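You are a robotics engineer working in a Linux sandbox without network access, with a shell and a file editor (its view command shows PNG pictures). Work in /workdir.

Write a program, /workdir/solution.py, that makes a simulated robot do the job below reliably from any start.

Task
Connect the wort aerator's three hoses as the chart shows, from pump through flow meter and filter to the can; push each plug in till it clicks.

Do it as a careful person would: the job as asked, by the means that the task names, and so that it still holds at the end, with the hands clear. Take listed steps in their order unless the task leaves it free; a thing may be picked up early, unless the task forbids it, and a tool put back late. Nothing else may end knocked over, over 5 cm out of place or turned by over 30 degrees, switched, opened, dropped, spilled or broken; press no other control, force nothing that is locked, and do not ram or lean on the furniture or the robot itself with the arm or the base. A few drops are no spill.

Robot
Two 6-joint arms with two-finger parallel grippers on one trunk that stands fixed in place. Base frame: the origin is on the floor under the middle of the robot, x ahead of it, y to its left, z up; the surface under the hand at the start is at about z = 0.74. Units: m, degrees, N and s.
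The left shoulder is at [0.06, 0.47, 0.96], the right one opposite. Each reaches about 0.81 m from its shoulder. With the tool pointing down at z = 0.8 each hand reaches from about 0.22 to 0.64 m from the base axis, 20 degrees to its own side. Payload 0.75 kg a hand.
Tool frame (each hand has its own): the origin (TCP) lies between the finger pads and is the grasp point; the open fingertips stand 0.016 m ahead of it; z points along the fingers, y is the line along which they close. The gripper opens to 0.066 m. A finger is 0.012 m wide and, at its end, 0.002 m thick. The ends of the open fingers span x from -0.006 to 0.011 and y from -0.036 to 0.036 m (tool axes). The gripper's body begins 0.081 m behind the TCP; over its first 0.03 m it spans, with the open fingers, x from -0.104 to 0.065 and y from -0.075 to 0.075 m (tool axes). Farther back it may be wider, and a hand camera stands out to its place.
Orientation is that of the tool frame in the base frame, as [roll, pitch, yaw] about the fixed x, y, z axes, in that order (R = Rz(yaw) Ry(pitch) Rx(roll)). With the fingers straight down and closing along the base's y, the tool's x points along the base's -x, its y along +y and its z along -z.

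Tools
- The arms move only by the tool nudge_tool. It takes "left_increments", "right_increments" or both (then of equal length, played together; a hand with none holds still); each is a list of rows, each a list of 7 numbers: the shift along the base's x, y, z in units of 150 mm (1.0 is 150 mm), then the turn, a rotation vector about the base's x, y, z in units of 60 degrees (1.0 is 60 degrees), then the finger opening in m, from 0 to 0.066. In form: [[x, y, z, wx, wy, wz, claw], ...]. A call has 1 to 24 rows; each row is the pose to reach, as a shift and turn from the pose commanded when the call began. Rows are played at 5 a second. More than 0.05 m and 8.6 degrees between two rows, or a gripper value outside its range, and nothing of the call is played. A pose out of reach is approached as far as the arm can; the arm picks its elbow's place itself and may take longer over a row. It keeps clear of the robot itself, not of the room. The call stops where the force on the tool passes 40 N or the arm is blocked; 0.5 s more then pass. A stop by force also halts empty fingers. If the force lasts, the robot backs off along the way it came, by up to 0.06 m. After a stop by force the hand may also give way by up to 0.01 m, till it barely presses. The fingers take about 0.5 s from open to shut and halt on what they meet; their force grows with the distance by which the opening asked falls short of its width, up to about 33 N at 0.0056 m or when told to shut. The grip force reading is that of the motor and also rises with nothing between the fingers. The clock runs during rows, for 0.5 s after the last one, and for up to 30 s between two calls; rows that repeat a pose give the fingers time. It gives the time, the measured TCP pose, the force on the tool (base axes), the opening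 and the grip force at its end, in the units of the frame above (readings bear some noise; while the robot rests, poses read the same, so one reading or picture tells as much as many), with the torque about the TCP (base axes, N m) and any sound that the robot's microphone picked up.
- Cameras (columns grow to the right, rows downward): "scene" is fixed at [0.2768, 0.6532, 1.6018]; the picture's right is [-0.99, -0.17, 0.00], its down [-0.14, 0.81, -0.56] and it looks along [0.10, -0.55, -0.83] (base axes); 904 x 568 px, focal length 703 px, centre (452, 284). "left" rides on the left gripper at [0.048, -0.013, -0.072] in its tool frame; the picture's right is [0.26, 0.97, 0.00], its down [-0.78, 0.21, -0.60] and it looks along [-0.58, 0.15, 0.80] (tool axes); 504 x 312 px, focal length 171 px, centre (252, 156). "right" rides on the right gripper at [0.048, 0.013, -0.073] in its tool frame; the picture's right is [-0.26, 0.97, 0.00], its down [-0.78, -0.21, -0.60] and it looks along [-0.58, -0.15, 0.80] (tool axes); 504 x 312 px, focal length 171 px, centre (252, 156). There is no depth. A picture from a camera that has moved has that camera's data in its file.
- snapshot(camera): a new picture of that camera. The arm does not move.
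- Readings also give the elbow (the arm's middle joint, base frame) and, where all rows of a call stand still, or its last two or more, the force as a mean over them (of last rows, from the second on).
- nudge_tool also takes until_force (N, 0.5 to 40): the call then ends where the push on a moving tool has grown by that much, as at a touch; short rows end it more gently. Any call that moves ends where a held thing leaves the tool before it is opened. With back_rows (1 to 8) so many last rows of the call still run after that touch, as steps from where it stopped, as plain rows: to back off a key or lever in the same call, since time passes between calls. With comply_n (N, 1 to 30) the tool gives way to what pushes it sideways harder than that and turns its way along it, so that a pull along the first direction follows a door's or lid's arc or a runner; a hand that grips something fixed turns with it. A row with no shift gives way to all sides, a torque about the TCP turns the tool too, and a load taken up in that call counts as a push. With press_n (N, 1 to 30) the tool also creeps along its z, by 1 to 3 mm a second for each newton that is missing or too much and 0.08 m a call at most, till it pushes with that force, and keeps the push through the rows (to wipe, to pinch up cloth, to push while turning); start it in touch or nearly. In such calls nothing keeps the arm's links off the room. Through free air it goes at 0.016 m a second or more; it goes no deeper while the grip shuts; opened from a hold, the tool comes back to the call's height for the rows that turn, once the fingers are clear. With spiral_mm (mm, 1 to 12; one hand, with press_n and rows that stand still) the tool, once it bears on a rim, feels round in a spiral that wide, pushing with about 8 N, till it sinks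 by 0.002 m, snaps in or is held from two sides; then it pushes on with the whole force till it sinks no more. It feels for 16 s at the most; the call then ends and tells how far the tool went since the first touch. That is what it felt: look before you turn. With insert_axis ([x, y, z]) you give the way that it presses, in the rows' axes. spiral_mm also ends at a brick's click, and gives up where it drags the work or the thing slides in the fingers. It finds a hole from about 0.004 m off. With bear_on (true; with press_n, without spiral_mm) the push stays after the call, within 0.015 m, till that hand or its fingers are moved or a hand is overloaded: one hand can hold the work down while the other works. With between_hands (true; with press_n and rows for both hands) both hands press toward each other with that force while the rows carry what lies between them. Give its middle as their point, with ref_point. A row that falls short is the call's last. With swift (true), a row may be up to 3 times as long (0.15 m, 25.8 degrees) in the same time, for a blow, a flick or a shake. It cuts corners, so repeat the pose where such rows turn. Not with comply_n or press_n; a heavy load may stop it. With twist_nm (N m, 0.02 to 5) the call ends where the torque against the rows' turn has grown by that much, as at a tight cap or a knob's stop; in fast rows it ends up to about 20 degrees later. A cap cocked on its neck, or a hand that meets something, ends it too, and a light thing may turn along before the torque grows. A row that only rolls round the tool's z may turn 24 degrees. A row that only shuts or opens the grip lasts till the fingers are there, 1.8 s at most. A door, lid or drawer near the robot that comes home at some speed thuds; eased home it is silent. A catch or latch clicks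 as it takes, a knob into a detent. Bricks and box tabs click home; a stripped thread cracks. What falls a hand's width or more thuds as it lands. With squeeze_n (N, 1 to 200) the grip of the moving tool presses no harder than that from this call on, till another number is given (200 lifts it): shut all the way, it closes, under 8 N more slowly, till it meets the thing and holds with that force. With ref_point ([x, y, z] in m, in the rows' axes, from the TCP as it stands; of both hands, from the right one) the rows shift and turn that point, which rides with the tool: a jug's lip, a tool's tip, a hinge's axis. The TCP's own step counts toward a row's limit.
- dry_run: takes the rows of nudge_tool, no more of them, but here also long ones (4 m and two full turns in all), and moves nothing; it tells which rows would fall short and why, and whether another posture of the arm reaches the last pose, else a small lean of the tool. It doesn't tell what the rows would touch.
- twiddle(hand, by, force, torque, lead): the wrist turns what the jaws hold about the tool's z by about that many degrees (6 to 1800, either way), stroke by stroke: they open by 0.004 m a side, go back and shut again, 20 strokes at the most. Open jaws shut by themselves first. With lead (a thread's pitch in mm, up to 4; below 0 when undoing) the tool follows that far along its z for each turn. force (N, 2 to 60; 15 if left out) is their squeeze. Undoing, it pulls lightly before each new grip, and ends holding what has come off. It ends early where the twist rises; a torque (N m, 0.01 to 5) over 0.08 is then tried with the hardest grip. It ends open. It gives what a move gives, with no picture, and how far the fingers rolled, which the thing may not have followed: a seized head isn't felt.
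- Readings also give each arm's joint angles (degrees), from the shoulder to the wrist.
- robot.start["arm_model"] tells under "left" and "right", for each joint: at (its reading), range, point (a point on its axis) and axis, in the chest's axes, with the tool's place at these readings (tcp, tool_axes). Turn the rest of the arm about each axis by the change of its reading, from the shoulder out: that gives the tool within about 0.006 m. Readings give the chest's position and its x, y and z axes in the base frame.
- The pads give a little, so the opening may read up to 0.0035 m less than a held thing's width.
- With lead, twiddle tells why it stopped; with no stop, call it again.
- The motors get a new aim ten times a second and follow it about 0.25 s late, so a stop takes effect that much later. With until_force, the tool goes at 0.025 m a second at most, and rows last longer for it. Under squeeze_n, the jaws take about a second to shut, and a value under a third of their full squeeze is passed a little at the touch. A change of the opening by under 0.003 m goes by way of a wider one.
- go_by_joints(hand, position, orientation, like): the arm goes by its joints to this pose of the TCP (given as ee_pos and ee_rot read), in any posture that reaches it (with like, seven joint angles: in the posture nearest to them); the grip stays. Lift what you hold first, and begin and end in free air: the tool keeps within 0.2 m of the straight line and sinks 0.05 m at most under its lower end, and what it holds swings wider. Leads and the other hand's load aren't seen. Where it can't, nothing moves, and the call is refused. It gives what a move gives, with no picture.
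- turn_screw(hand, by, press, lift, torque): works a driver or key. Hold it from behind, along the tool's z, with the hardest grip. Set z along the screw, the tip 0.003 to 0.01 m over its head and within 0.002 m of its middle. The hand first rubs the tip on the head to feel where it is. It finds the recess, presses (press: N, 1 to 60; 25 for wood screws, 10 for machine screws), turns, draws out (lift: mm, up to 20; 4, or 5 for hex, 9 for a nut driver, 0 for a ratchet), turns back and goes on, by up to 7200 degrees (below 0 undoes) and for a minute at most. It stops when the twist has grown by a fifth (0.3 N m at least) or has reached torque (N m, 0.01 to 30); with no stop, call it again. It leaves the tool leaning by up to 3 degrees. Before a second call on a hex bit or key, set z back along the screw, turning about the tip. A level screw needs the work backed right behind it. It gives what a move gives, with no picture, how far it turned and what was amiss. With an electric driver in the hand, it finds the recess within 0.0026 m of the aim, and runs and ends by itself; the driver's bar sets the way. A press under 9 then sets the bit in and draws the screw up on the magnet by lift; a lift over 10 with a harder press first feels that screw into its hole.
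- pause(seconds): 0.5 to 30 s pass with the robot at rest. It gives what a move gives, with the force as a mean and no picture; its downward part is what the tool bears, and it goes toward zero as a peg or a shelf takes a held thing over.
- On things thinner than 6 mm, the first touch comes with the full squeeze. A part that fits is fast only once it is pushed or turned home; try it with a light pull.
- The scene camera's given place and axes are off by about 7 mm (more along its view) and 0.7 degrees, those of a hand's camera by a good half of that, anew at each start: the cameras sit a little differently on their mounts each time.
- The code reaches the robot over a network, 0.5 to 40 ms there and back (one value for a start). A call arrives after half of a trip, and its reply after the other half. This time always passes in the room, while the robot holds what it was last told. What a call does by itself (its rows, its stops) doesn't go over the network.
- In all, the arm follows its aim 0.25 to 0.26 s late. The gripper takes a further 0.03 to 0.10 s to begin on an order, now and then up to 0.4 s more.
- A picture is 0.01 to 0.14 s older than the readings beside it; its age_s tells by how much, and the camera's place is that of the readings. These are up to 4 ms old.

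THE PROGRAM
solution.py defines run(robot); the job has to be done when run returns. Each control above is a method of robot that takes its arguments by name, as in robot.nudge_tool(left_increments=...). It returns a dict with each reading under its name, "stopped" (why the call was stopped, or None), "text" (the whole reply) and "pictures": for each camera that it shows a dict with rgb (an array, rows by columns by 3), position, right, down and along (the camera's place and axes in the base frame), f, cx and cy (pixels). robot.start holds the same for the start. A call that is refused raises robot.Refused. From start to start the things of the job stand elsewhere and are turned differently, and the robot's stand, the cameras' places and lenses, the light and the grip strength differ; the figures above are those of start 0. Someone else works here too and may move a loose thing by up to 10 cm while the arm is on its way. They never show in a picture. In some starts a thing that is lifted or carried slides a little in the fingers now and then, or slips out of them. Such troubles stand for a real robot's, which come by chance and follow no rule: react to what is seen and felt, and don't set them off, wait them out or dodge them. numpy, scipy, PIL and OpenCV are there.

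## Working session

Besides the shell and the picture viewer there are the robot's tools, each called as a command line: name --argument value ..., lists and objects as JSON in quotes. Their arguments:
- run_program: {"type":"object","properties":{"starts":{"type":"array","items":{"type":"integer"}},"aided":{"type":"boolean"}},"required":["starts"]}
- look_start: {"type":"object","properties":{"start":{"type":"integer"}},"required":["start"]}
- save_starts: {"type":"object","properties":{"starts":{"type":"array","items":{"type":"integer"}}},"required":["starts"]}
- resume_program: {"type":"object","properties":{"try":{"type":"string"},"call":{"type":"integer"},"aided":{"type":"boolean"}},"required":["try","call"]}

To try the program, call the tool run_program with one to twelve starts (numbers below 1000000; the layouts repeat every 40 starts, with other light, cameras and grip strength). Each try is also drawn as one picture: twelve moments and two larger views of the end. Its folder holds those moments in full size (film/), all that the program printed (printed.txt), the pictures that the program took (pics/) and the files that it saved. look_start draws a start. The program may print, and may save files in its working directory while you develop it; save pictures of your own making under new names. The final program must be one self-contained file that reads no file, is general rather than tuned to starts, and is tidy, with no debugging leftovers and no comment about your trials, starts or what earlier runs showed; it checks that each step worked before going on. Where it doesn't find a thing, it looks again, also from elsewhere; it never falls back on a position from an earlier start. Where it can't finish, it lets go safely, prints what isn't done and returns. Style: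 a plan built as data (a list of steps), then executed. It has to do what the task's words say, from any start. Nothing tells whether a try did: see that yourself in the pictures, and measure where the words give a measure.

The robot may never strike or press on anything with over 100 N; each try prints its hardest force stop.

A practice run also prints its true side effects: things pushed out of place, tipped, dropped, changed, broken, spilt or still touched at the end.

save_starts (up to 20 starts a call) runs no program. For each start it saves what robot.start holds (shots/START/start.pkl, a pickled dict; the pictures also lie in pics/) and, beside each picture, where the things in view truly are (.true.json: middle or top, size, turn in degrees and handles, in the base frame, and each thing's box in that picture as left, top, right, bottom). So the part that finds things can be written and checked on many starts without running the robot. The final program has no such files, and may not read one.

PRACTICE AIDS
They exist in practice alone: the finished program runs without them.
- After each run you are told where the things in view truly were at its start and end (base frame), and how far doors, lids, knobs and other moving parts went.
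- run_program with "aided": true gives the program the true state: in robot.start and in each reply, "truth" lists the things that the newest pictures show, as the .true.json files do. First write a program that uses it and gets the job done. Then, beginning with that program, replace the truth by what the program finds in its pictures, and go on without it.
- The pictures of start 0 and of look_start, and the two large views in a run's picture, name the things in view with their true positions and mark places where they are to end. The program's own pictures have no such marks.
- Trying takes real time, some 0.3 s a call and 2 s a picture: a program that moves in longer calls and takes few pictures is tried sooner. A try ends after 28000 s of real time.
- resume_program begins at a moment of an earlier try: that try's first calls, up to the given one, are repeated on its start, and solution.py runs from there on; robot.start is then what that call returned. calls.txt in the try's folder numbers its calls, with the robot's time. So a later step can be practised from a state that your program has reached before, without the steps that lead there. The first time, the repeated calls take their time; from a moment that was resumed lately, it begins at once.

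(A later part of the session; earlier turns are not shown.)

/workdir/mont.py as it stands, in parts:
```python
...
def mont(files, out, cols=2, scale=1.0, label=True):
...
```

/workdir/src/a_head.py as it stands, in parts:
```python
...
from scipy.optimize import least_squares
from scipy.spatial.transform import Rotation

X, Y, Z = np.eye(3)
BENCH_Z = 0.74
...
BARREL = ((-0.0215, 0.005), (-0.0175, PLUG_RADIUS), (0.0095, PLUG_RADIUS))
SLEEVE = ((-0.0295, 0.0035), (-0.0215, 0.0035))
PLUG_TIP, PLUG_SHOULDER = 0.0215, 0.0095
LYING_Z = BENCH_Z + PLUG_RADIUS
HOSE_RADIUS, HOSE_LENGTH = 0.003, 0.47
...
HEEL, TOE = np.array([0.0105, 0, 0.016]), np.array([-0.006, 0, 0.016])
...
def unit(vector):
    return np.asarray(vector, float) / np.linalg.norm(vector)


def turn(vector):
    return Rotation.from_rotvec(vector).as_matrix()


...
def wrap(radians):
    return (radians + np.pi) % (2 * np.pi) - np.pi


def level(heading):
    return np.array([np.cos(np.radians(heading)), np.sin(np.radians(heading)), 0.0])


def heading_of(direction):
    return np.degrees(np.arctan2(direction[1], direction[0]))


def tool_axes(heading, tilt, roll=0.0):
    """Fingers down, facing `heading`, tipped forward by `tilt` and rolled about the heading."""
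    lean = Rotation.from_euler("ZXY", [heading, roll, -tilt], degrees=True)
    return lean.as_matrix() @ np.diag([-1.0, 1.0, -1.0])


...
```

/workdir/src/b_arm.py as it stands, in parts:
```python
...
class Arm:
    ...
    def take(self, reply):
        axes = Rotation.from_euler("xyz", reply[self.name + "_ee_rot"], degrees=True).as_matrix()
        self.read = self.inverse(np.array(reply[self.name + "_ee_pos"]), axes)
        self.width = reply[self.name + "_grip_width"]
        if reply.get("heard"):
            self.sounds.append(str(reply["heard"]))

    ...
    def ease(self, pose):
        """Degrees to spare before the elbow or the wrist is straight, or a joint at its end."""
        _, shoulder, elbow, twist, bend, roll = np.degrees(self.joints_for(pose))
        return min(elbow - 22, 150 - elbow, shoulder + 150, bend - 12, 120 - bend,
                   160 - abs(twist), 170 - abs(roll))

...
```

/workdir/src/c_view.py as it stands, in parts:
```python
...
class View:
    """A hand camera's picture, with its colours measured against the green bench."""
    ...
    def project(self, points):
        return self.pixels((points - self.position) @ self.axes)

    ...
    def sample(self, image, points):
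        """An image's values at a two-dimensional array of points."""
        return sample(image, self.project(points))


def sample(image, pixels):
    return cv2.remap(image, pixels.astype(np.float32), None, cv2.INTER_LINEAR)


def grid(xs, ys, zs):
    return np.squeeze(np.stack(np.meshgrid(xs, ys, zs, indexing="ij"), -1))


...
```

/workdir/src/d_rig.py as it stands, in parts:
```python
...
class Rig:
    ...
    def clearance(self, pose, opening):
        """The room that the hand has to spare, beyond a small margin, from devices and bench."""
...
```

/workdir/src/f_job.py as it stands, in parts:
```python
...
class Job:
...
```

```bash
cd /workdir; cat src/f_job.py dev_tail1.py see1.py see2.py mont.py
```

```text
# ---------------------------------------------------------------- the job

class Job:
    # Views of the row: (distance from it, offset along it, height), then heading and tilt.
    SURVEY = (((0.17, 0.25, 0.16), 0, 38), ((0.12, 0.21, 0.11), 25, 32), ((0.12, 0.20, 0.10), -15, 48),
              ((0.17, 0.09, 0.15), 0, 28), ((0.12, 0.06, 0.11), 0, 42))
    SECOND_SURVEY = (((0.15, 0.36, 0.13), 0, 45), ((0.14, 0.28, 0.10), 0, 50), ((0.14, 0.14, 0.10), 0, 50),
                     ((0.16, 0.0, 0.12), -15, 45))

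    def __init__(self, robot):
        self.left, self.right = self.arms = Arm(robot, "left"), Arm(robot, "right")
        self.rig = Rig(0.45)

    # ------------------------------------------------------------ getting about

    def free(self, arm, pose, opening=None):
        return arm.ease(pose) > 0 and self.rig.clearance(pose, opening or arm.opening) > 0

    def travel(self, arm, goal, step=0.04):
        """Goes to a pose by the first of several ways that keeps off the devices."""
        start = arm.pose

        def drawn_back(pose):
            return np.r_[min(pose[0][0], self.rig.face_x - 0.11), pose[0][1:]], pose[1]

        middle = (drawn_back(start)[0] + drawn_back(goal)[0]) / 2
        turned = arm.path(start, goal)
        upright = (middle + 0.02 * Z, tool_axes(tool_angles(turned[len(turned) // 2][1])[0], 0))
        inward = ((upright[0] + [0.3, arm.side * 0.25, middle[2]]) / 2, upright[1])
        ways = [[], [drawn_back(goal)], [drawn_back(start)], [drawn_back(start), drawn_back(goal)]]
        ways += [way for via in (upright, inward)
                 for way in ([via], [drawn_back(start), via, drawn_back(goal)])]
        ease = min(0, arm.ease(start), arm.ease(goal)) - 2
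        room = min(0.005, *(self.rig.clearance(p, arm.opening) for p in (start, goal))) - 0.002
        for way in ways:
            stops = [start, *way, goal]
            if all(arm.ease(pose) > ease and self.rig.clearance(pose, arm.opening) > room
                   for leg in zip(stops, stops[1:]) for pose in arm.path(*leg, step=0.02)):
                for via in way:
                    arm.move(via, step, rest=0)
                return arm.move(goal, step)
        raise Trouble(f"the {arm.name} arm has no clear way")

    def park(self, arm):
        home = np.array([0.22, arm.side * 0.38, 1.03])
        if np.linalg.norm(arm.pose[0] - home) > 0.04:
            self.travel(arm, (home, tool_axes(0, 0)))

    def use(self, arm):
        """Gets the other arm out of the way."""
        self.park(self.right if arm is self.left else self.left)

    def look_from(self, arm, position, heading, tilt):
        """A picture from a place, with the hand rolled as the wrist needs; None if out of reach."""
        for roll in (0, 10, -10, 20, -20, 30):
            pose = np.array(position), tool_axes(arm.side * heading, tilt, arm.side * roll)
            if arm.ease(pose) > 8 and self.free(arm, pose):
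                self.use(arm)
                self.travel(arm, pose)
                return arm.look()
        return None

    # ------------------------------------------------------------ the survey

    def find_row(self):
        """Roughly, the distance of the row of sockets and the middle of it."""
        mouths, looks = [], []
        for x, y, z, tilt in ((0.29, 0.2, 0.98, 32), (0.3, 0.3, 0.92, 42), (0.32, 0.12, 0.92, 42)):
            for arm in self.arms:
                view = self.look_from(arm, (x, arm.side * y, z), 0, tilt)
                if view:
                    looks.append((view, find_sockets(view, np.arange(0.42, 0.68, 0.05))))
                    mouths += [view.meet(pixel, 2, SOCKET_Z) for pixel in looks[-1][1]]
            face_x = np.median([m[0] for m in mouths] or [0])
            ys = [m[1] for m in mouths if abs(m[0] - face_x) < 0.05]
            if len(ys) >= 5 and np.ptp(ys) > 0.35:
                return face_x, (max(ys) + min(ys)) / 2, looks
        raise Trouble("the sockets are not in sight")

    def survey(self):
        for arm in self.arms:
            arm.grip(WIDE)
        self.rig.face_x, middle, looks = self.find_row()
        for places in (self.SURVEY, self.SECOND_SURVEY):
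            for arm in self.arms[::-1]:
                for (distance, offset, height), heading, tilt in places:
                    place = (self.rig.face_x - distance, middle + arm.side * offset, BENCH_Z + height)
                    view = self.look_from(arm, place, heading, tilt)
                    if view:
                        looks.append((view, find_sockets(view, self.rig.face_x + np.array([-0.025, 0, 0.025]))))
            heels = {arm: find_heels([view for view, _ in looks if view.arm is arm]) for arm in self.arms}
            if self.rig.measure(looks, heels):
                return
        raise Trouble("the six sockets could not all be made out")

import pickle, time
np.set_printoptions(precision=4, suppress=True, linewidth=160)
def run(robot):
    LOG=[]
    def look(self):
        r=self.robot.snapshot(camera=self.name); LOG.append(dict(arm=self.name,pic=r['pictures'][self.name],read=self.read,truth=r.get('truth'),opening=self.opening))
        return View(r['pictures'][self.name],self)
    Arm.look=look
    adj=Rig.adjust
    def adjust(self,s,h):
        t=time.process_time(); r=adj(self,s,h); print('adjust',len(s),'%.2f'%r,'%.1fs'%(time.process_time()-t)); return r
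    Rig.adjust=adjust
    job=Job(robot)
    try:
        job.survey()
        y=job.rig.ys; print('%.4f'%job.rig.face_x,'%.4f'%y['pump OUT'],np.array([y[s]-y['pump OUT'] for s in SOCKETS]),len(LOG))
        n=len(LOG)
        for arm in job.arms:
            arm.grip(0.0)
            for x,yy,z,t in((0.25,0.22,1.0,3),(job.rig.face_x-0.2,0.22,0.98,18)):
                job.look_from(arm,(x,arm.side*yy+y['pump OUT']-0.25,z),0,t)
    except Trouble as e: print('TROUBLE',e); n=None
    pickle.dump(dict(log=LOG,n=n,start={k:v for k,v in robot.start.items() if k!='pictures'},errors={a.name:a.errors for a in job.arms},face_x=job.rig.face_x,ys=job.rig.ys),open('log.pkl','wb'))
exec(open('/workdir/src/a_head.py').read())
import pickle
np.set_printoptions(precision=4, suppress=True, linewidth=160)
class View:
    def __init__(s,pic):
        s.rgb=pic['rgb']; s.p=np.array(pic['position']); s.R=Rotation.from_matrix(np.array([pic['right'],pic['down'],pic['along']]).T).as_matrix()
        s.f=pic['f']; s.c=np.array([pic['cx'],pic['cy']])-0.5
        L=np.log(cv2.GaussianBlur(s.rgb.astype(np.float32),(0,0),0.6)+6)
        a=L[...,0]-L[...,1]; b=L[...,2]-L[...,1]; l=L.mean(2)
        m=(-(a+b)>0.16)&(-(a+b)<0.6)&(abs(a-b)<0.45)&(l>np.log(50))
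        ref=[np.median(x[m]) for x in (a,b,l)] if m.sum()>500 else [-0.18,-0.11,4.7]
        a,b,l=a-ref[0],b-ref[1],l-ref[2]
        s.a,s.b,s.l=a,b,l
        lit=np.clip((l+1.1)/0.3,0,1)
        s.hue={}
        for k,(p,q) in HUES.items():
            n=np.hypot(p,q); t=(a*p+b*q)/n; off=abs(a*q-b*p)/n
            s.hue[k]=(np.clip((t/n-0.15)/0.45,0,1)*np.clip((0.12+0.42*t-off)/0.1,0,1)*lit).astype(np.float32)
        d=np.hypot(a-0.15,b-0.09)
        s.white=(np.clip((0.2-d)/0.1,0,1)*np.clip((l+0.1)/0.4,0,1)).astype(np.float32)
    def project(s,P):
        c=(np.asarray(P)-s.p)@s.R
        return s.c+s.f*c[...,:2]/np.maximum(c[...,2:],1e-3)
    def ray(s,uv):
        return unit(s.R@np.r_[(uv-s.c)/s.f,1])
    def sample(s,img,P):
        uv=s.project(P).astype(np.float32)
        return cv2.remap(img,uv[...,0],uv[...,1],cv2.INTER_LINEAR)
def find_plugs(v,xr=(0.1,0.7),yr=(-0.55,0.62),st=0.002,z=LYING_Z,thr=0.25):
    G=np.stack(np.meshgrid(np.arange(*xr,st),np.arange(*yr,st),[z],indexing='ij'),-1)[:,:,0]
    W=v.sample(v.white,G); C={k:v.sample(h,G) for k,h in v.hue.items()}
    n=int(0.046/st); ii,jj=np.mgrid[-n:n+1,-n:n+1]*st
    best=np.zeros(W.shape,np.float32); arg=np.zeros(W.shape+(2,),int)
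    heads=np.radians(np.arange(0,360,10))
    for hi,h in enumerate(heads):
        al=ii*np.cos(h)+jj*np.sin(h); ac=abs(-ii*np.sin(h)+jj*np.cos(h))
        def box(a0,a1,c0,c1):
            m=np.clip(np.minimum(al-a0,a1-al)/st+.5,0,1)*np.clip(np.minimum(ac-c0,c1-ac)/st+.5,0,1); return (m/m.sum()).astype(np.float32)
        w=cv2.filter2D(W,-1,box(-0.018,0.011,-1,0.006)-box(-0.02,0.02,0.014,0.02)-0.3*box(0.026,0.034,-1,0.008))
        stub=box(-0.042,-0.026,-1,0.0025)-box(-0.042,-0.026,0.008,0.013)
        for ki,k in enumerate(C):
            sc=np.maximum(w,0)*np.sqrt(np.maximum(cv2.filter2D(C[k],-1,stub),0))
            m=sc>best; best[m]=sc[m]; arg[m]=hi,ki
    out=[]
    for i,j in zip(*np.nonzero((best==ndimage.maximum_filter(best,int(0.022/st)))&(best>thr))):
        out.append(dict(p=G[i,j],h=heads[arg[i,j,0]],colour=list(C)[arg[i,j,1]],score=float(best[i,j])))
    return out
def truth_plugs(tr):
    out=[]
    for t in tr:
        if t['name']=='hose plug':
            c=np.array(t['centre'])
            hs=[(np.linalg.norm(np.array(k)-c),np.array(k),x['name'].split()[0]) for x in tr if 'corners' in x and x['name'].endswith('hose') for k in x['corners']]
            if not hs: continue
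            d,e,col=min(hs,key=lambda t:abs(t[0]-0.0255))
            out.append(dict(p=c,u=unit(c-e),colour=col,d=d))
    return out
if __name__=='__main__':
    from mont import mont
    import time
    ims=[];tp=[];fp=[];miss=0
    for s in (0,1,3,4,5,6,9,10):
        L=pickle.load(open(f'runs/009_start{s}/log.pkl','rb'))
        for e in L[1:]:
            if e['tag'] in('over1','over2','hover','close'):
                t0=time.time();v=View(e['pic']); o=find_plugs(v,thr=0.15); dt=time.time()-t0
                T=truth_plugs(e['truth'])
                im=np.ascontiguousarray(v.rgb[...,::-1]); bad=False
                for q in o:
                    ds=[np.linalg.norm(t['p']-q['p']) if t['colour']==q['colour'] else 1 for t in T]+[1]
                    ok=min(ds)<0.05; (tp if ok else fp).append(q['score']); bad|=(not ok) or q['score']<0.4
                    a=v.project(q['p']).astype(int); b=v.project(q['p']+0.04*level(q['h'])).astype(int)
                    cv2.line(im,tuple(a),tuple(b),(0,255,0) if ok else (0,0,255),1); cv2.putText(im,'%s%.2f'%(q['colour'][0],q['score']),tuple(a+[0,-8]),0,0.4,(0,255,255))
                for t in T: cv2.circle(im,tuple(v.project(t['p']).astype(int)),2,(255,0,255),-1)
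                cv2.putText(im,f"{s} {e['tag']} {e['cam']}",(5,300),0,0.5,(255,255,255))
                if bad: ims.append(im)
    print(dt,np.histogram(tp,np.arange(.15,1.06,.1))[0],np.histogram(fp,np.arange(.15,1.06,.1))[0],len(ims))
    mont(ims[:15],'view/a.png',3,1)
from see1 import *
def find_plugs(v,xr=(0.1,0.7),yr=(-0.55,0.62),st=0.002,z=LYING_Z,thr=0.25):
    G=np.stack(np.meshgrid(np.arange(*xr,st),np.arange(*yr,st),[z],indexing='ij'),-1)[:,:,0]
    W=v.sample(v.white,G); out=[]
    heads=np.radians(np.arange(0,360,10))
    def mean(M,I,a0,a1,cs):
        al,ac=[g.ravel() for g in np.meshgrid(np.linspace(a0,a1,6),cs)]
        di=np.rint((np.outer(np.cos(heads),al)-np.outer(np.sin(heads),ac))/st).astype(int); dj=np.rint((np.outer(np.sin(heads),al)+np.outer(np.cos(heads),ac))/st).astype(int)
        return M.ravel().take(I[:,None,None]+di*M.shape[1]+dj,mode='clip').mean(2)
    sm=cv2.GaussianBlur(W,(0,0),0.004/st); wide=cv2.blur(W,(int(0.05/st),)*2)
    for k,h in v.hue.items():
        C=v.sample(h,G)
        I=np.flatnonzero((sm>0.35)&(sm-wide>0.15)&(ndimage.maximum_filter(C,int(0.06/st))>0.5))
        if not len(I): continue
        w=mean(W,I,-0.016,0.010,[-0.005,0,0.005])-mean(W,I,-0.018,0.018,[-0.017,0.017])-0.3*mean(W,I,0.027,0.034,[-0.004,0.004])
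        c=mean(C,I,-0.042,-0.026,[-0.0012,0.0012])-mean(C,I,-0.042,-0.026,[-0.01,0.01])
        sc=np.maximum(w,0)*np.sqrt(np.maximum(c,0))
        S=cv2.GaussianBlur(np.bincount(I,sc.max(1),W.size).reshape(W.shape),(0,0),1)
        for n in np.argsort(-S.ravel()[I]):
            p=G.reshape(-1,3)[I[n]]
            if sc[n].max()>thr and all(o['colour']!=k or np.linalg.norm(o['p']-p)>0.025 for o in out):
                e=np.maximum(sc[n]-0.7*sc[n].max(),0)
                out.append(dict(p=p,h=np.arctan2(e@np.sin(heads),e@np.cos(heads)),colour=k,score=sc[n].max()))
    return out
if __name__=='__main__':
    from sock1 import find_sockets
    import time
    OFF=np.array([0,-.145,-.215,-.328,-.398,-.556])
    D={};tp=[];fp=[]
    for s in (0,1,3,4,5,6,9,10):
        L=pickle.load(open(f'runs/009_start{s}/log.pkl','rb')); xs,yp=L[0]['rig']; D[s]=dict(model=L[0]['model'],rig=(xs,yp),obs=[])
        for e in L[1:]:
            if e['cam']=='scene': continue
            t0=time.time();v=View(e['pic']); o=find_plugs(v,thr=0.3); dt=time.time()-t0
            T=truth_plugs(e['truth']); pts=[]; sk=[]
            for q in o:
                ds=[np.linalg.norm(t['p']-q['p']) if t['colour']==q['colour'] else 1 for t in T]+[1]
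                (tp if min(ds)<0.09 else fp).append(q['score'])
                if min(ds)<0.09 and q['score']>0.7 and e['tag'] not in('hover','close'): pts.append((T[np.argmin(ds)]['p'],v.project(q['p'])))
            if e['tag'] in('sweep','sweep2','view','over2'):
                for P,c,k in find_sockets(e['pic'],xs,(yp-0.62,yp+0.08),0.82)[0]:
                    i=np.argmin(abs(P[1]-yp-OFF))
                    if abs(P[1]-yp-OFF[i])<0.03 and abs(P[2]-0.79)<0.025: sk.append((i,v.project(P)))
            D[s]['obs'].append(dict(tag=e['tag'],cam=e['cam'],p=v.p,R=v.R,f=v.f,c=v.c,pts=pts,sk=sk,read=e['read']))
    print(dt,np.histogram(tp,np.arange(.15,1.06,.1))[0],np.histogram(fp,np.arange(.15,1.06,.1))[0])
    pickle.dump(D,open('obs.pkl','wb'))
import sys, cv2, numpy as np
def mont(files, out, cols=2, scale=1.0, label=True):
    ims=[]
    for f in files:
        im=cv2.imread(f) if isinstance(f,str) else f
        if scale!=1: im=cv2.resize(im,None,fx=scale,fy=scale,interpolation=cv2.INTER_CUBIC if scale>1 else cv2.INTER_AREA)
        if label and isinstance(f,str): cv2.putText(im,f[-34:],(3,12),0,0.42,(0,255,255),1)
        ims.append(im)
    h=max(i.shape[0] for i in ims); w=max(i.shape[1] for i in ims)
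    rows=(len(ims)+cols-1)//cols
    M=np.zeros((rows*h,cols*w,3),np.uint8)
    for k,i in enumerate(ims):
        M[(k//cols)*h:(k//cols)*h+i.shape[0],(k%cols)*w:(k%cols)*w+i.shape[1]]=i
    cv2.imwrite(out,M)
if __name__=='__main__':
    mont(sys.argv[4:],sys.argv[1],int(sys.argv[2]),float(sys.argv[3]))
```

```bash
cd /workdir; cat > ld.py <<'E'
import glob,pickle,re
exec(''.join(open(f).read() for f in sorted(glob.glob('/workdir/src/[a-f]_*.py'))))
np.set_printoptions(precision=4, suppress=True, linewidth=160)
from mont import mont
class FakeRobot:
    def __init__(s,start): s.start=start
def load(path):
    L=pickle.load(open(path,'rb')); job=Job(FakeRobot(L['start']))
    for a in job.arms: a.errors=L['errors'][a.name]
    job.rig.face_x,job.rig.ys=L['face_x'],L['ys']
    return L,job
def view_of(job,e):
    a=job.left if e['arm']=='left' else job.right
    a.read=e['read']; a.opening=e['opening']; return View(e['pic'],a)
def logs():
    d={}
    for p in sorted(glob.glob('runs/01[123]_start*/log.pkl')): d[int(re.search(r'start(\d+)',p).group(1))]=p
    return dict(sorted(d.items()))
def truth_plugs(tr):
    out=[]
    for t in tr:
        if t['name']=='hose plug':
            c=np.array(t['centre'])
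            hs=[(np.linalg.norm(np.array(k)-c),np.array(k),x['name'].split()[0]) for x in tr if 'corners' in x and x['name'].endswith('hose') for k in x['corners']]
            if not hs: continue
            d,e,col=min(hs,key=lambda t:abs(t[0]-0.0255))
            out.append(dict(p=c,u=unit(c-e),colour=col,d=d))
    return out
def bgr(v): return np.ascontiguousarray(np.uint8(v.rgb[...,::-1]))
E
cat > t1.py <<'E'
from ld import *
ims=[]
for s in (0,4,6,11):
    L,job=load(logs()[s])
    for e in L['log'][L['n']:]: ims.append(bgr(view_of(job,e)))
mont(ims,'view/a.png',4,1)
for t in L['start']['truth']: print({k:(np.round(v,3).tolist() if not isinstance(v,(str,dict)) else v) for k,v in t.items() if k!='box'})
E
python t1.py | cut -c1-400
```

```text
{'name': 'yellow hose', 'centre': [0.398, 0.137, 0.745], 'corners': [[0.373, 0.369, 0.748], [0.373, 0.369, 0.748], [0.456, -0.09, 0.748], [0.456, -0.09, 0.748]], 'top_z': 0.749}
{'name': 'hose plug', 'centre': [0.369, 0.395, 0.748], 'size': [0.016, 0.016, 0.043], 'yaw': 9.0, 'tilt': 90, 'foot_top_z': [0.74, 0.756]}
{'name': 'hose plug', 'centre': [0.46, -0.115, 0.748], 'size': [0.016, 0.016, 0.043], 'yaw': -170.0, 'tilt': 90, 'foot_top_z': [0.739, 0.757]}
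{'name': 'red hose', 'centre': [0.408, -0.021, 0.744], 'corners': [[0.475, 0.205, 0.748], [0.361, -0.253, 0.748], [0.361, -0.253, 0.748], [0.475, 0.205, 0.748]], 'top_z': 0.748}
{'name': 'hose plug', 'centre': [0.48, 0.23, 0.748], 'size': [0.016, 0.016, 0.043], 'yaw': 169.0, 'tilt': 90, 'foot_top_z': [0.74, 0.756]}
{'name': 'hose plug', 'centre': [0.357, -0.278, 0.748], 'size': [0.016, 0.016, 0.043], 'yaw': -9.0, 'tilt': 90, 'foot_top_z': [0.74, 0.756]}
{'name': 'blue hose', 'centre': [0.368, -0.077, 0.746], 'corners': [[0.397, 0.143, 0.749], [0.397, 0.143, 0.749], [0.413, -0.302, 0.748], [0.413, -0.302, 0.748]], 'top_z': 0.75}
{'name': 'hose plug', 'centre': [0.409, 0.166, 0.748], 'size': [0.016, 0.016, 0.043], 'yaw': -41.0, 'tilt': 87, 'foot_top_z': [0.738, 0.759]}
{'name': 'hose plug', 'centre': [0.414, -0.328, 0.748], 'size': [0.016, 0.016, 0.043], 'yaw': 2.0, 'tilt': 90, 'foot_top_z': [0.739, 0.757]}
```

View /workdir/view/a.png

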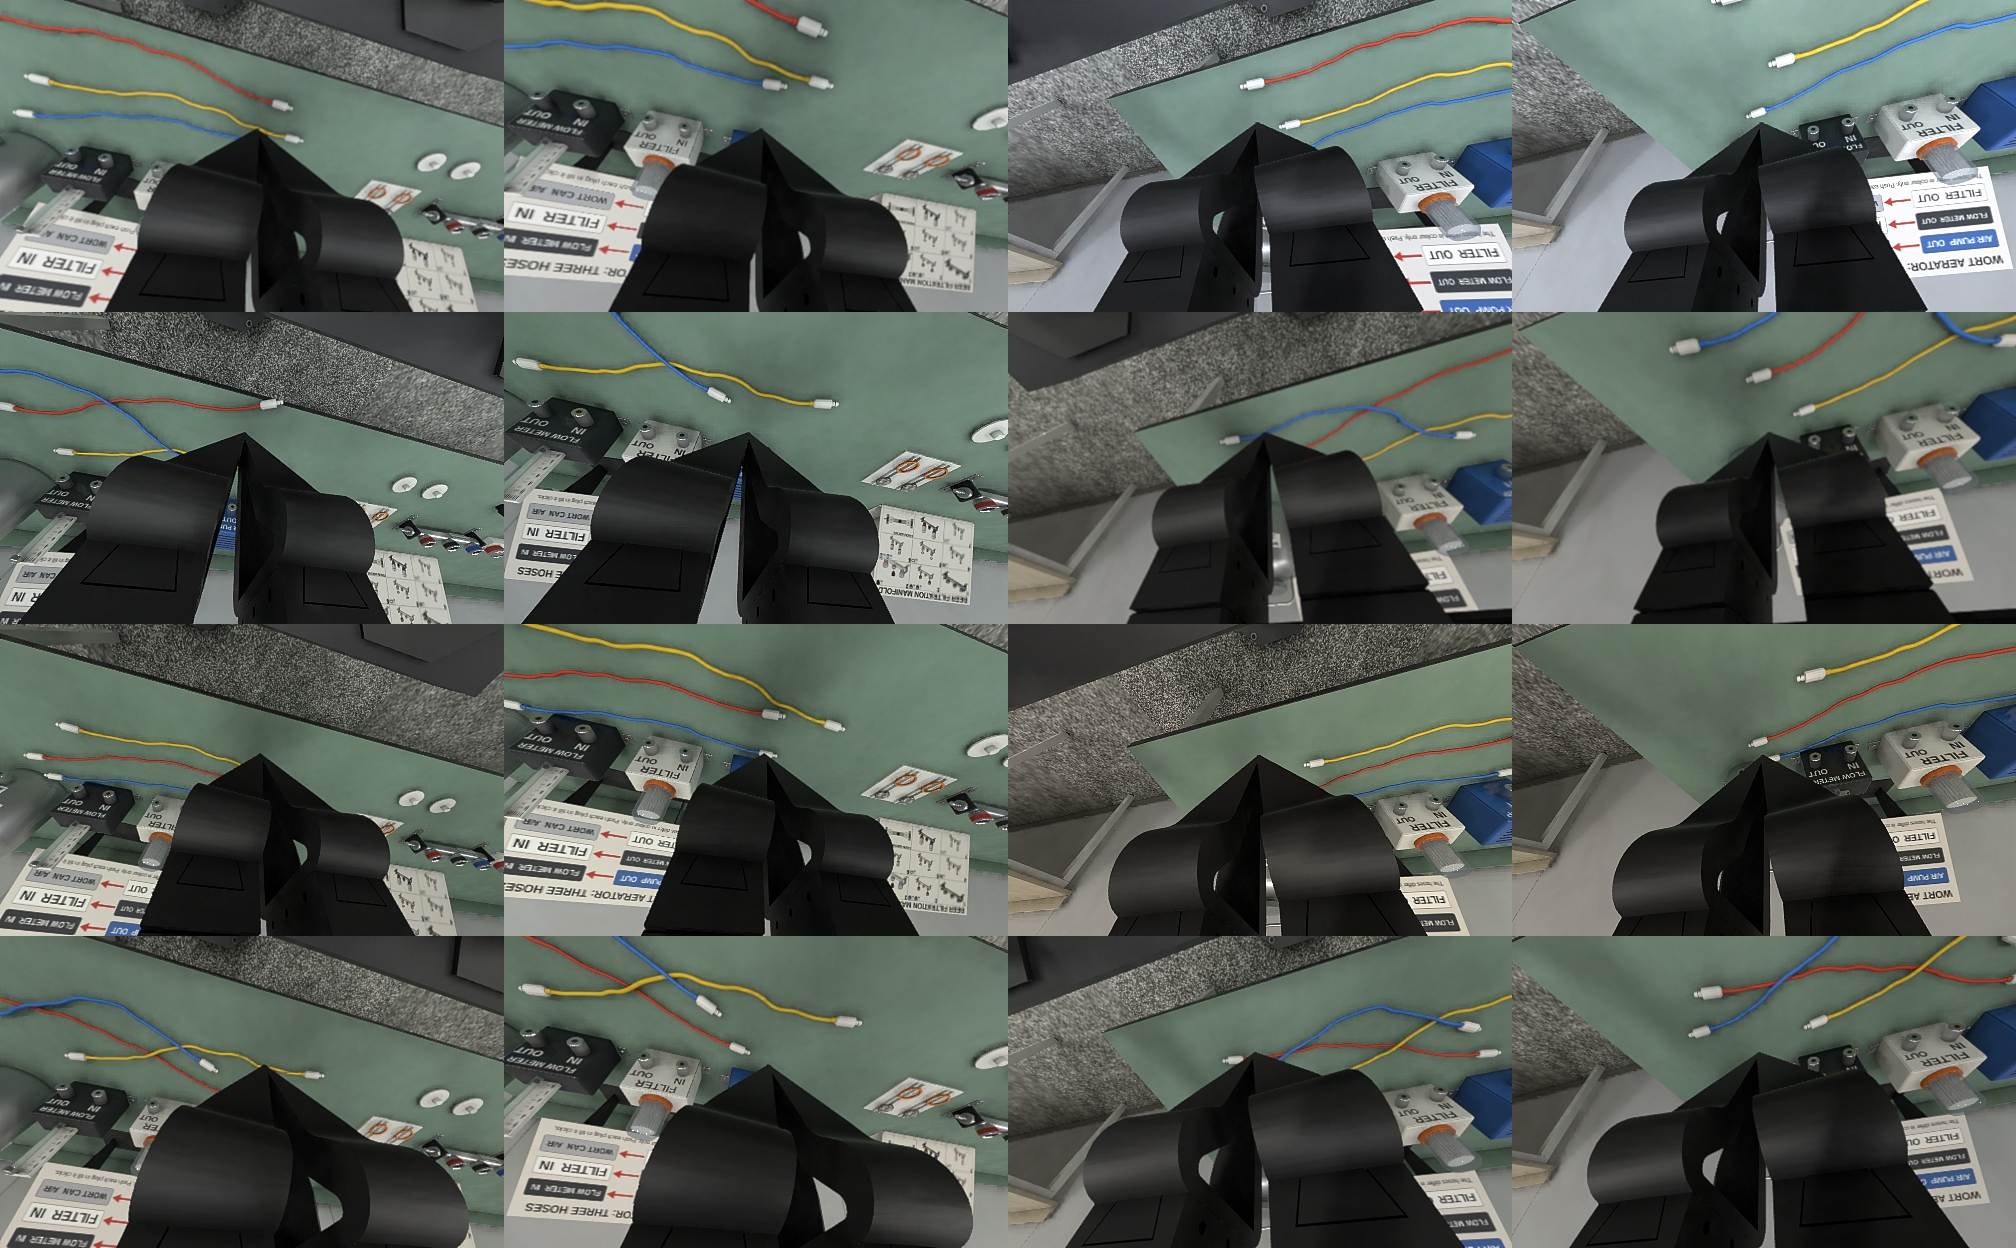

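```bash
cd /workdir; ls runs/003_start0/pics runs/004_start0/pics | grep png | tr '\n' ' '; ls runs | tr '\n' ' '; python - <<'E'
import glob,cv2
from mont import mont
fs=sorted(glob.glob('runs/004_start0/pics/*_left.png'))+sorted(glob.glob('runs/004_start0/pics/*_right.png'))
ims=[]
for f in fs[:24]:
    im=cv2.imread(f)[70:220,180:330]; im=cv2.resize(im,None,fx=2,fy=2,interpolation=cv2.INTER_CUBIC); cv2.putText(im,f[-14:],(3,12),0,0.42,(0,255,255),1); ims.append(im)
mont(ims,'view/a.png',6,1)
E
```

```text
000_left.png 000_right.png 000_scene.png 002_left.png 006_left.png 011_left.png 012_scene.png 014_left.png 016_left.png 017_scene.png 019_left.png 020_scene.png 022_left.png 024_left.png 025_scene.png 027_left.png 027_scene.png 030_left.png 031_scene.png 034_left.png 035_scene.png 037_left.png 038_scene.png 002_start0 003_start0 004_start0 005_start0 006_start0 007_start0 008_start0 009_start0 009_start1 009_start10 009_start3 009_start4 009_start5 009_start6 009_start9 010_start0 010_start1 010_start10 010_start3 010_start4 010_start9 011_start0 011_start1 012_start10 012_start2 012_start3 012_start4 012_start5 012_start6 012_start7 012_start8 012_start9 013_start11 013_start12 013_start13 013_start14 013_start15 013_start16 013_start17 013_start18 013_start19 
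```

View /workdir/view/a.png

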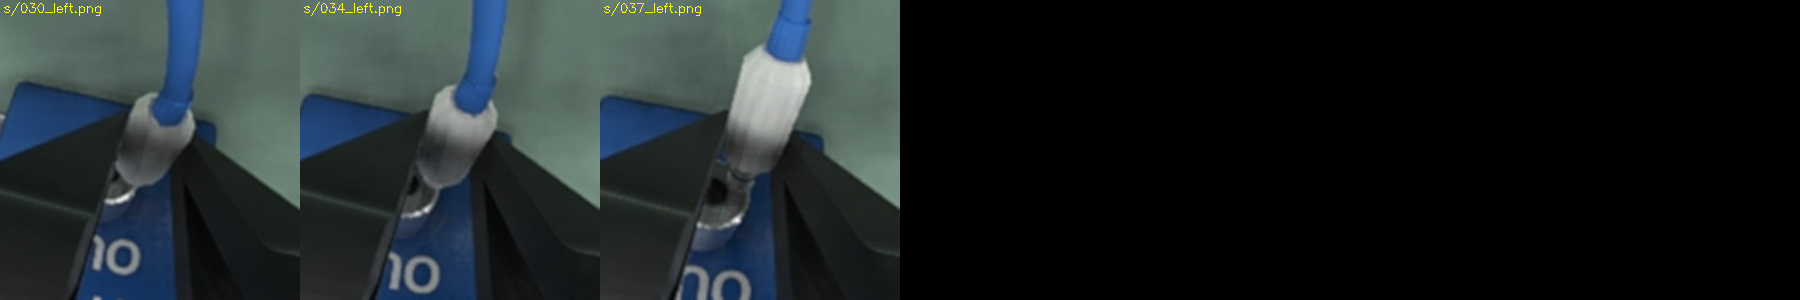

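```bash
cd /workdir; cat > src/e_plugs.py <<'E'


# ---------------------------------------------------------------- plugs and hoses

@dataclass
class Plug:
    colour: str
    centre: np.ndarray
    axis: np.ndarray

    def patch(self, along, across):
        """Points on a level patch about the plug."""
        sideways = np.cross(Z, self.axis)
        return self.centre + np.multiply.outer(along, self.axis)[:, None] + np.outer(across, sideways)


def find_plugs(view, xs, ys):
    """The plugs lying on a part of the bench: white bars with a coloured hose at one end."""
    step, headings = 0.002, np.radians(np.arange(0, 360, 10))
    points = grid(np.arange(*xs, step), np.arange(*ys, step), LYING_Z)
    white = view.sample(view.white, points)
    blob = cv2.GaussianBlur(white, (0, 0), 2)
    blob = (blob > 0.35) & (blob - cv2.blur(white, (25, 25)) > 0.15)

    def mean(image, cells, start, end, across):
        offsets = np.add.outer(np.linspace(start, end, 6), 1j * np.array(across)).ravel()
        offsets = np.round(np.outer(np.exp(1j * headings), offsets) / step)
        offsets = (offsets.real * image.shape[1] + offsets.imag).astype(int)
        return image.take(cells[:, None, None] + offsets, mode="clip").mean(2)

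    found = []
    for colour, hue in view.hues.items():
        hue = view.sample(hue, points)
        cells = np.flatnonzero(blob & (ndimage.maximum_filter(hue, 30) > 0.5))
        if not len(cells):
            continue
        bar = (mean(white, cells, -0.016, 0.01, [-0.005, 0, 0.005])
               - mean(white, cells, -0.018, 0.018, [-0.017, 0.017])
               - 0.3 * mean(white, cells, 0.027, 0.034, [-0.004, 0.004]))
        tail = (mean(hue, cells, -0.042, -0.026, [-0.0012, 0.0012])
                - mean(hue, cells, -0.042, -0.026, [-0.01, 0.01]))
        scores = np.maximum(bar, 0) * np.sqrt(np.maximum(tail, 0))
        best = np.bincount(cells, scores.max(1), white.size).reshape(white.shape)
        smooth = cv2.GaussianBlur(best, (0, 0), 1).ravel()[cells]
        for cell, score, rank in zip(cells, scores, smooth):
            if score.max() > 0.45:
                heading = np.angle(np.maximum(score - 0.7 * score.max(), 0) @ np.exp(1j * headings), deg=True)
                found.append((rank, Plug(colour, points.reshape(-1, 3)[cell], level(heading))))
    plugs = []
    for _, plug in sorted(found, key=lambda f: -f[0]):
        if all(np.linalg.norm(plug.centre - other.centre) > (0.03 if plug.colour == other.colour else 0.012)
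               for other in plugs):
            plugs.append(plug)
    return plugs


def depth_inside(view, plug, part, pixels):
    """How many pixels deep each of some pixels lies within the outline of a part of a plug."""
    first = unit(np.cross(plug.axis, view.position - plug.centre))
    angles = np.linspace(0, 2 * np.pi, 24, endpoint=False)
    ring = np.outer(np.cos(angles), first) + np.outer(np.sin(angles), np.cross(plug.axis, first))
    rims = view.project(np.concatenate([plug.centre + along * plug.axis + radius * ring
                                        for along, radius in part]))
    edges = ConvexHull(rims).equations
    return -(pixels @ edges[:, :2].T + edges[:, 2]).max(1)


def fit_plug(view, body, placed, spread):
    """Fits the outline of placed(offsets) to an image of the plug's body and to its sleeve."""
    offsets = np.zeros(len(spread))
    hue = view.hues[placed(offsets).colour]
    for blur in (2.5, 1.2, 0.7):
        plug = placed(offsets)
        pixels = np.round(view.project(plug.centre)) + np.mgrid[-60:61, -60:61].reshape(2, -1).T
        near = np.max([depth_inside(view, plug, part, pixels) for part in (BARREL, SLEEVE)], 0) > -3 * blur
        pixels = pixels[near & np.all((pixels >= 0) & (pixels < body.shape[::-1]), axis=1)]
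        if len(pixels) < 30:
            return plug, 1.0
        seen_body, seen_hue = (sample(cv2.GaussianBlur(image, (0, 0), 1.4 * blur - 0.6), pixels[:, None])[:, 0]
                               for image in (body, hue))

        def misses(values):
            barrel, sleeve, nipple = (expit(depth_inside(view, placed(values), part, pixels) / blur)
                                      for part in (BARREL, SLEEVE, NIPPLE))
            whole = barrel + (1 - barrel) * nipple * seen_body
            return np.r_[whole * (1 - sleeve) - seen_body, (sleeve - seen_hue) * (1 - seen_hue * (1 - sleeve)),
                         0.5 * values / spread]

        fit = least_squares(misses, offsets, x_scale=spread, diff_step=1e-5, max_nfev=12)
        offsets = fit.x
    return placed(offsets), np.sqrt(2 * fit.cost / len(pixels))


def fit_lying(view, plug):
    def placed(offsets):
        return Plug(plug.colour, plug.centre + np.r_[offsets[:2], 0], turn(offsets[2] * Z) @ plug.axis)

    return fit_plug(view, view.white, placed, np.array([0.003, 0.003, 0.15]))


def trace_hose(view, plug, length):
    """Points a centimetre apart on the hose behind a plug, as far as it can be followed."""
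    trail, heading, misses = [plug.centre - 0.03 * plug.axis], heading_of(-plug.axis), 0
    swings = np.arange(-30, 31, 3.0)
    while len(trail) < length / 0.01 and misses < 4:
        ways = np.array([level(heading + swing) for swing in swings])
        start = np.r_[trail[-1][:2], BENCH_Z + 0.004]
        points = start + ways[:, None] * np.linspace(0.005, 0.02, 6)[:, None]
        seen = view.sample(view.hues[plug.colour], points).mean(1)
        misses = 0 if seen.max() > 0.3 else misses + 1
        heading += 0 if misses else np.average(swings, weights=np.maximum(seen - 0.8 * seen.max(), 0))
        trail.append(start + 0.01 * level(heading))
    return np.array(trail[:len(trail) - misses])
E
python - <<'E'
import re
s=open('/workdir/src/a_head.py').read()
s=s.replace("from scipy.spatial.transform import Rotation\n","from scipy.spatial import ConvexHull\nfrom scipy.spatial.transform import Rotation\nfrom scipy.special import expit\n")
s=s.replace("PLUG_TIP, PLUG_SHOULDER = 0.0215, 0.0095\n","NIPPLE = ((0.0095, 0.0042), (0.0215, 0.0042))\nPLUG_TIP, PLUG_SHOULDER = 0.0215, 0.0095\n")
open('/workdir/src/a_head.py','w').write(s)
E
cat > t2.py <<'E'
from ld import *
import time
ims=[];E=[];nfp=0;tot=0;seen_all=0
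for s,p in logs().items():
    L,job=load(p); T=truth_plugs(L['start']['truth']); got=set()
    y0=job.rig.ys['pump OUT']; fx=job.rig.face_x; dx=fx-(0.4635+0.05*round((fx-0.4635)/0.05))
    for e in L['log'][L['n']:]:
        v=view_of(job,e); t=time.time(); P=find_plugs(v,(0.1,fx+0.06),(y0-0.8,y0+0.25)); im=bgr(v); bad=False
        for q in P:
            t=time.time(); f,c=fit_lying(v,q); dt=time.time()-t
            ds=[np.linalg.norm(t['p']-q.centre) if t['colour']==q.colour else 1 for t in T]+[1]
            if min(ds)<0.04:
                k=np.argmin(ds); got.add(k); t=T[k]
                E.append([s,*(1000*(q.centre-t['p']-dx*X))[:2],np.degrees(wrap(np.radians(heading_of(q.axis)-heading_of(t['u'])))),*(1000*(f.centre-t['p']-dx*X))[:2],np.degrees(wrap(np.radians(heading_of(f.axis)-heading_of(t['u'])))),c,np.linalg.norm(v.position-t['p'])])
            else: nfp+=1; bad=True; print('false',s,q,c)
            tr=v.project(trace_hose(v,f,0.3)); cv2.polylines(im,[np.int32(tr*16)],False,(255,0,255),1,shift=4)
            cv2.circle(im,tuple(np.int32(v.project(q.centre))),3,(0,255,0) if min(ds)<0.04 else (0,0,255),-1)
        cv2.putText(im,str(s),(5,300),0,0.6,(255,255,255))
        if bad or s in(9,19): ims.append(im)
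    if len(got)<len(T) or len(T)<6: print(s,'missed',len(T),[(T[k]['colour'],T[k]['p']) for k in range(len(T)) if k not in got],fx)
E=np.array(E); print(len(E),dt); print(np.median(abs(E[:,1:]),0)); print(np.percentile(abs(E[:,1:]),95,axis=0)); print(abs(E[:,1:]).max(0))
mont(ims[:16],'view/a.png',4,1)
E
python t2.py
```

```text
false 9 Plug(colour='red', centre=array([0.392 , 0.3028, 0.748 ]), axis=array([0., 1., 0.])) 0.29179570764216134
false 9 Plug(colour='red', centre=array([0.392 , 0.3028, 0.748 ]), axis=array([0., 1., 0.])) 0.30448719079281183
false 9 Plug(colour='red', centre=array([0.386 , 0.2848, 0.748 ]), axis=array([-0.5906, -0.807 ,  0.    ])) 0.3104384631704755
225 0.24756503105163574
[1.1443 1.729  2.0261 1.1331 1.1906 0.8141 0.162  0.3702]
[3.316  5.3182 5.6013 2.5998 3.3205 2.4711 0.2086 0.6201]
[ 6.609   7.1856  9.0903  5.2206  5.9512 11.8762  0.4395  0.6855]
```

View /workdir/view/a.png

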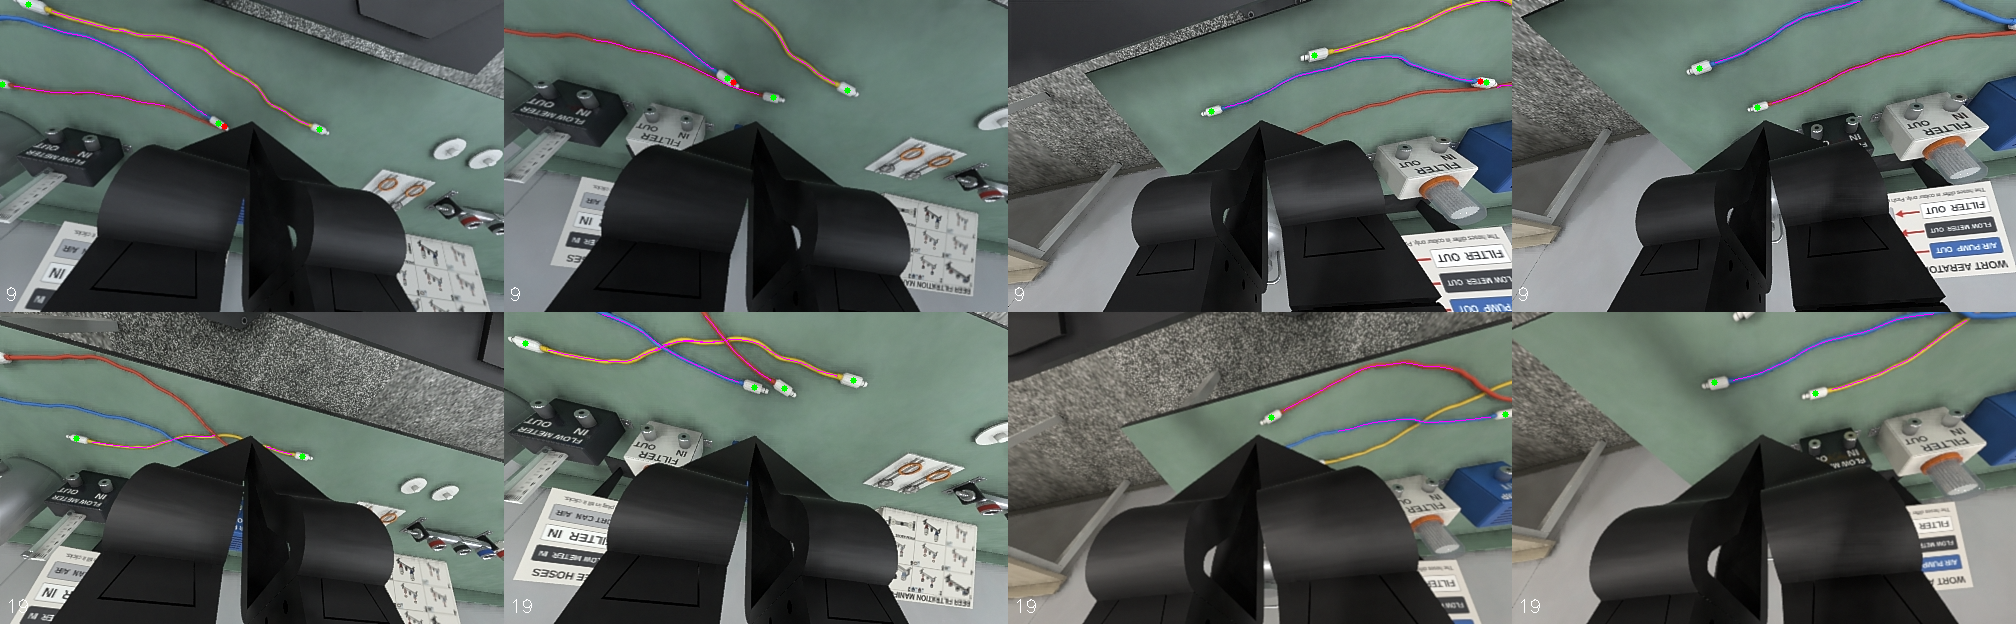

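```bash
cd /workdir; cat > t3.py <<'E'
from ld import *
def grip_pose(point,heading,tilt,roll,ahead,half):
    axes=tool_axes(heading,tilt,roll); down=tool_axes(heading,0,roll)[:,2]
    position=point-ahead*level(heading)
    corners=np.array([c+s*(half+0.002)*Y for c in (HEEL,TOE) for s in (1,-1)])
    low=(position+corners@axes.T)[:,2].min()
    return position+down*(BENCH_Z-low)/down[2],axes
for s,p in logs().items():
    L,job=load(p); T=truth_plugs(L['start']['truth']); fx=job.rig.face_x; dx=fx-(0.4635+0.05*round((fx-0.4635)/0.05)); y0=job.rig.ys['pump OUT']
    out=[]
    for t in T:
        arm=job.left if t['p'][1]>y0-0.28 else job.right
        c=t['p']+dx*X; h=heading_of(t['u']); best=None
        for dh,r in sorted(product((0,12,-12,24,-24,36,-36),(0,8,-8,16,-16,24,-24)),key=lambda q:abs(q[0])/12+abs(q[1])/8):
            pose=grip_pose(c,h+dh,32,r,0.01,0.008)
            up=(pose[0]+0.05*Z,pose[1])
            if arm.ease(pose)>3 and arm.ease(up)>0 and job.rig.clearance(pose,0.03)>0: best=(dh,r); break
        if best!=(0,0):
            pose=grip_pose(c,h,32,0,0.01,0.008)
            out.append(f"{arm.name[0]}{t['colour'][0]} x-f={c[0]-fx:.3f} x={c[0]:.2f} y-y0={c[1]-y0:.2f} h={h:.0f} ease={arm.ease(pose):.0f} clr={job.rig.clearance(pose,0.03):.3f} -> {best}")
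    for o in out: print(s,o)
E
python t3.py
```

```text
0 rb x-f=-0.041 x=0.48 y-y0=-0.51 h=-83 ease=21 clr=-0.008 -> (0, 8)
1 ry x-f=-0.056 x=0.46 y-y0=-0.37 h=-42 ease=-21 clr=0.034 -> (0, 16)
1 rr x-f=-0.031 x=0.49 y-y0=-0.61 h=-79 ease=35 clr=-0.020 -> (0, 16)
3 lr x-f=-0.050 x=0.51 y-y0=0.03 h=83 ease=40 clr=-0.003 -> (0, -8)
3 rr x-f=-0.043 x=0.52 y-y0=-0.48 h=-88 ease=-22 clr=-0.014 -> (0, 16)
3 lb x-f=-0.002 x=0.56 y-y0=-0.10 h=83 ease=-17 clr=-0.032 -> (-24, -24)
4 ry x-f=-0.042 x=0.52 y-y0=-0.41 h=-81 ease=23 clr=-0.005 -> (0, 8)
4 lr x-f=-0.271 x=0.29 y-y0=0.02 h=113 ease=1 clr=0.037 -> (0, 8)
4 lb x-f=-0.080 x=0.49 y-y0=-0.08 h=74 ease=-22 clr=0.030 -> (0, -24)
5 lr x-f=-0.055 x=0.41 y-y0=0.11 h=88 ease=28 clr=-0.003 -> (0, -8)
5 rr x-f=-0.081 x=0.38 y-y0=-0.41 h=-92 ease=-21 clr=0.010 -> (12, 16)
5 lb x-f=-0.241 x=0.22 y-y0=-0.04 h=101 ease=-1 clr=0.037 -> (0, 8)
6 ry x-f=-0.138 x=0.43 y-y0=-0.40 h=-92 ease=-22 clr=0.037 -> (24, 24)
6 rr x-f=-0.033 x=0.53 y-y0=-0.51 h=-83 ease=-22 clr=-0.014 -> (0, 24)
6 lb x-f=-0.001 x=0.56 y-y0=0.03 h=92 ease=31 clr=-0.025 -> (-24, -16)
6 rb x-f=0.026 x=0.59 y-y0=-0.49 h=-86 ease=-22 clr=-0.028 -> (36, 24)
7 ry x-f=-0.179 x=0.38 y-y0=-0.42 h=-95 ease=-21 clr=0.037 -> (12, 16)
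7 lr x-f=-0.014 x=0.55 y-y0=-0.10 h=90 ease=8 clr=-0.034 -> (-24, -16)
7 rr x-f=-0.038 x=0.52 y-y0=-0.62 h=-86 ease=22 clr=-0.015 -> (0, 16)
7 rb x-f=-0.012 x=0.55 y-y0=-0.52 h=-81 ease=-21 clr=-0.012 -> (0, 24)
8 lr x-f=-0.028 x=0.53 y-y0=-0.00 h=88 ease=31 clr=-0.004 -> (0, -16)
8 rr x-f=-0.035 x=0.53 y-y0=-0.53 h=-90 ease=-14 clr=-0.010 -> (0, 8)
9 ry x-f=-0.203 x=0.27 y-y0=-0.38 h=-92 ease=-22 clr=0.037 -> (12, 16)
9 rr x-f=-0.052 x=0.42 y-y0=-0.51 h=-88 ease=17 clr=-0.005 -> (0, 8)
10 lr x-f=0.004 x=0.47 y-y0=0.07 h=83 ease=38 clr=-0.035 -> (-36, -16)
10 rr x-f=-0.051 x=0.41 y-y0=-0.45 h=-97 ease=24 clr=-0.018 -> (0, 16)
10 lb x-f=-0.047 x=0.42 y-y0=-0.04 h=81 ease=33 clr=-0.001 -> (0, -8)
11 ry x-f=-0.054 x=0.46 y-y0=-0.38 h=-81 ease=-22 clr=-0.000 -> (0, 8)
11 lr x-f=-0.034 x=0.48 y-y0=-0.04 h=79 ease=36 clr=-0.010 -> (0, -8)
12 ry x-f=-0.061 x=0.51 y-y0=-0.46 h=-90 ease=-22 clr=0.002 -> (0, 24)
12 rr x-f=-0.168 x=0.40 y-y0=-0.41 h=-85 ease=-5 clr=0.037 -> (0, 8)
13 rr x-f=-0.001 x=0.56 y-y0=-0.47 h=-77 ease=12 clr=-0.029 -> (24, 8)
14 lb x-f=-0.066 x=0.45 y-y0=-0.13 h=101 ease=-22 clr=-0.010 -> (0, -16)
14 rb x-f=0.028 x=0.55 y-y0=-0.64 h=-79 ease=45 clr=-0.058 -> None
15 lr x-f=-0.006 x=0.55 y-y0=-0.04 h=90 ease=12 clr=-0.019 -> (-36, 0)
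15 rr x-f=-0.019 x=0.54 y-y0=-0.57 h=-92 ease=5 clr=-0.036 -> (0, 24)
16 lr x-f=-0.055 x=0.46 y-y0=0.06 h=90 ease=30 clr=-0.005 -> (0, -8)
16 rr x-f=-0.059 x=0.45 y-y0=-0.46 h=-90 ease=26 clr=-0.001 -> (0, 8)
16 lb x-f=-0.006 x=0.50 y-y0=-0.03 h=88 ease=23 clr=-0.012 -> (-36, 0)
16 rb x-f=-0.023 x=0.49 y-y0=-0.55 h=-90 ease=36 clr=-0.023 -> (0, 24)
17 rb x-f=-0.048 x=0.47 y-y0=-0.45 h=-88 ease=32 clr=-0.009 -> (0, 8)
18 lr x-f=-0.027 x=0.54 y-y0=0.07 h=88 ease=43 clr=-0.029 -> (0, -24)
18 rr x-f=-0.051 x=0.51 y-y0=-0.45 h=-95 ease=-22 clr=-0.014 -> (12, 24)
19 ry x-f=-0.081 x=0.48 y-y0=-0.39 h=-90 ease=2 clr=0.012 -> (0, 8)
```

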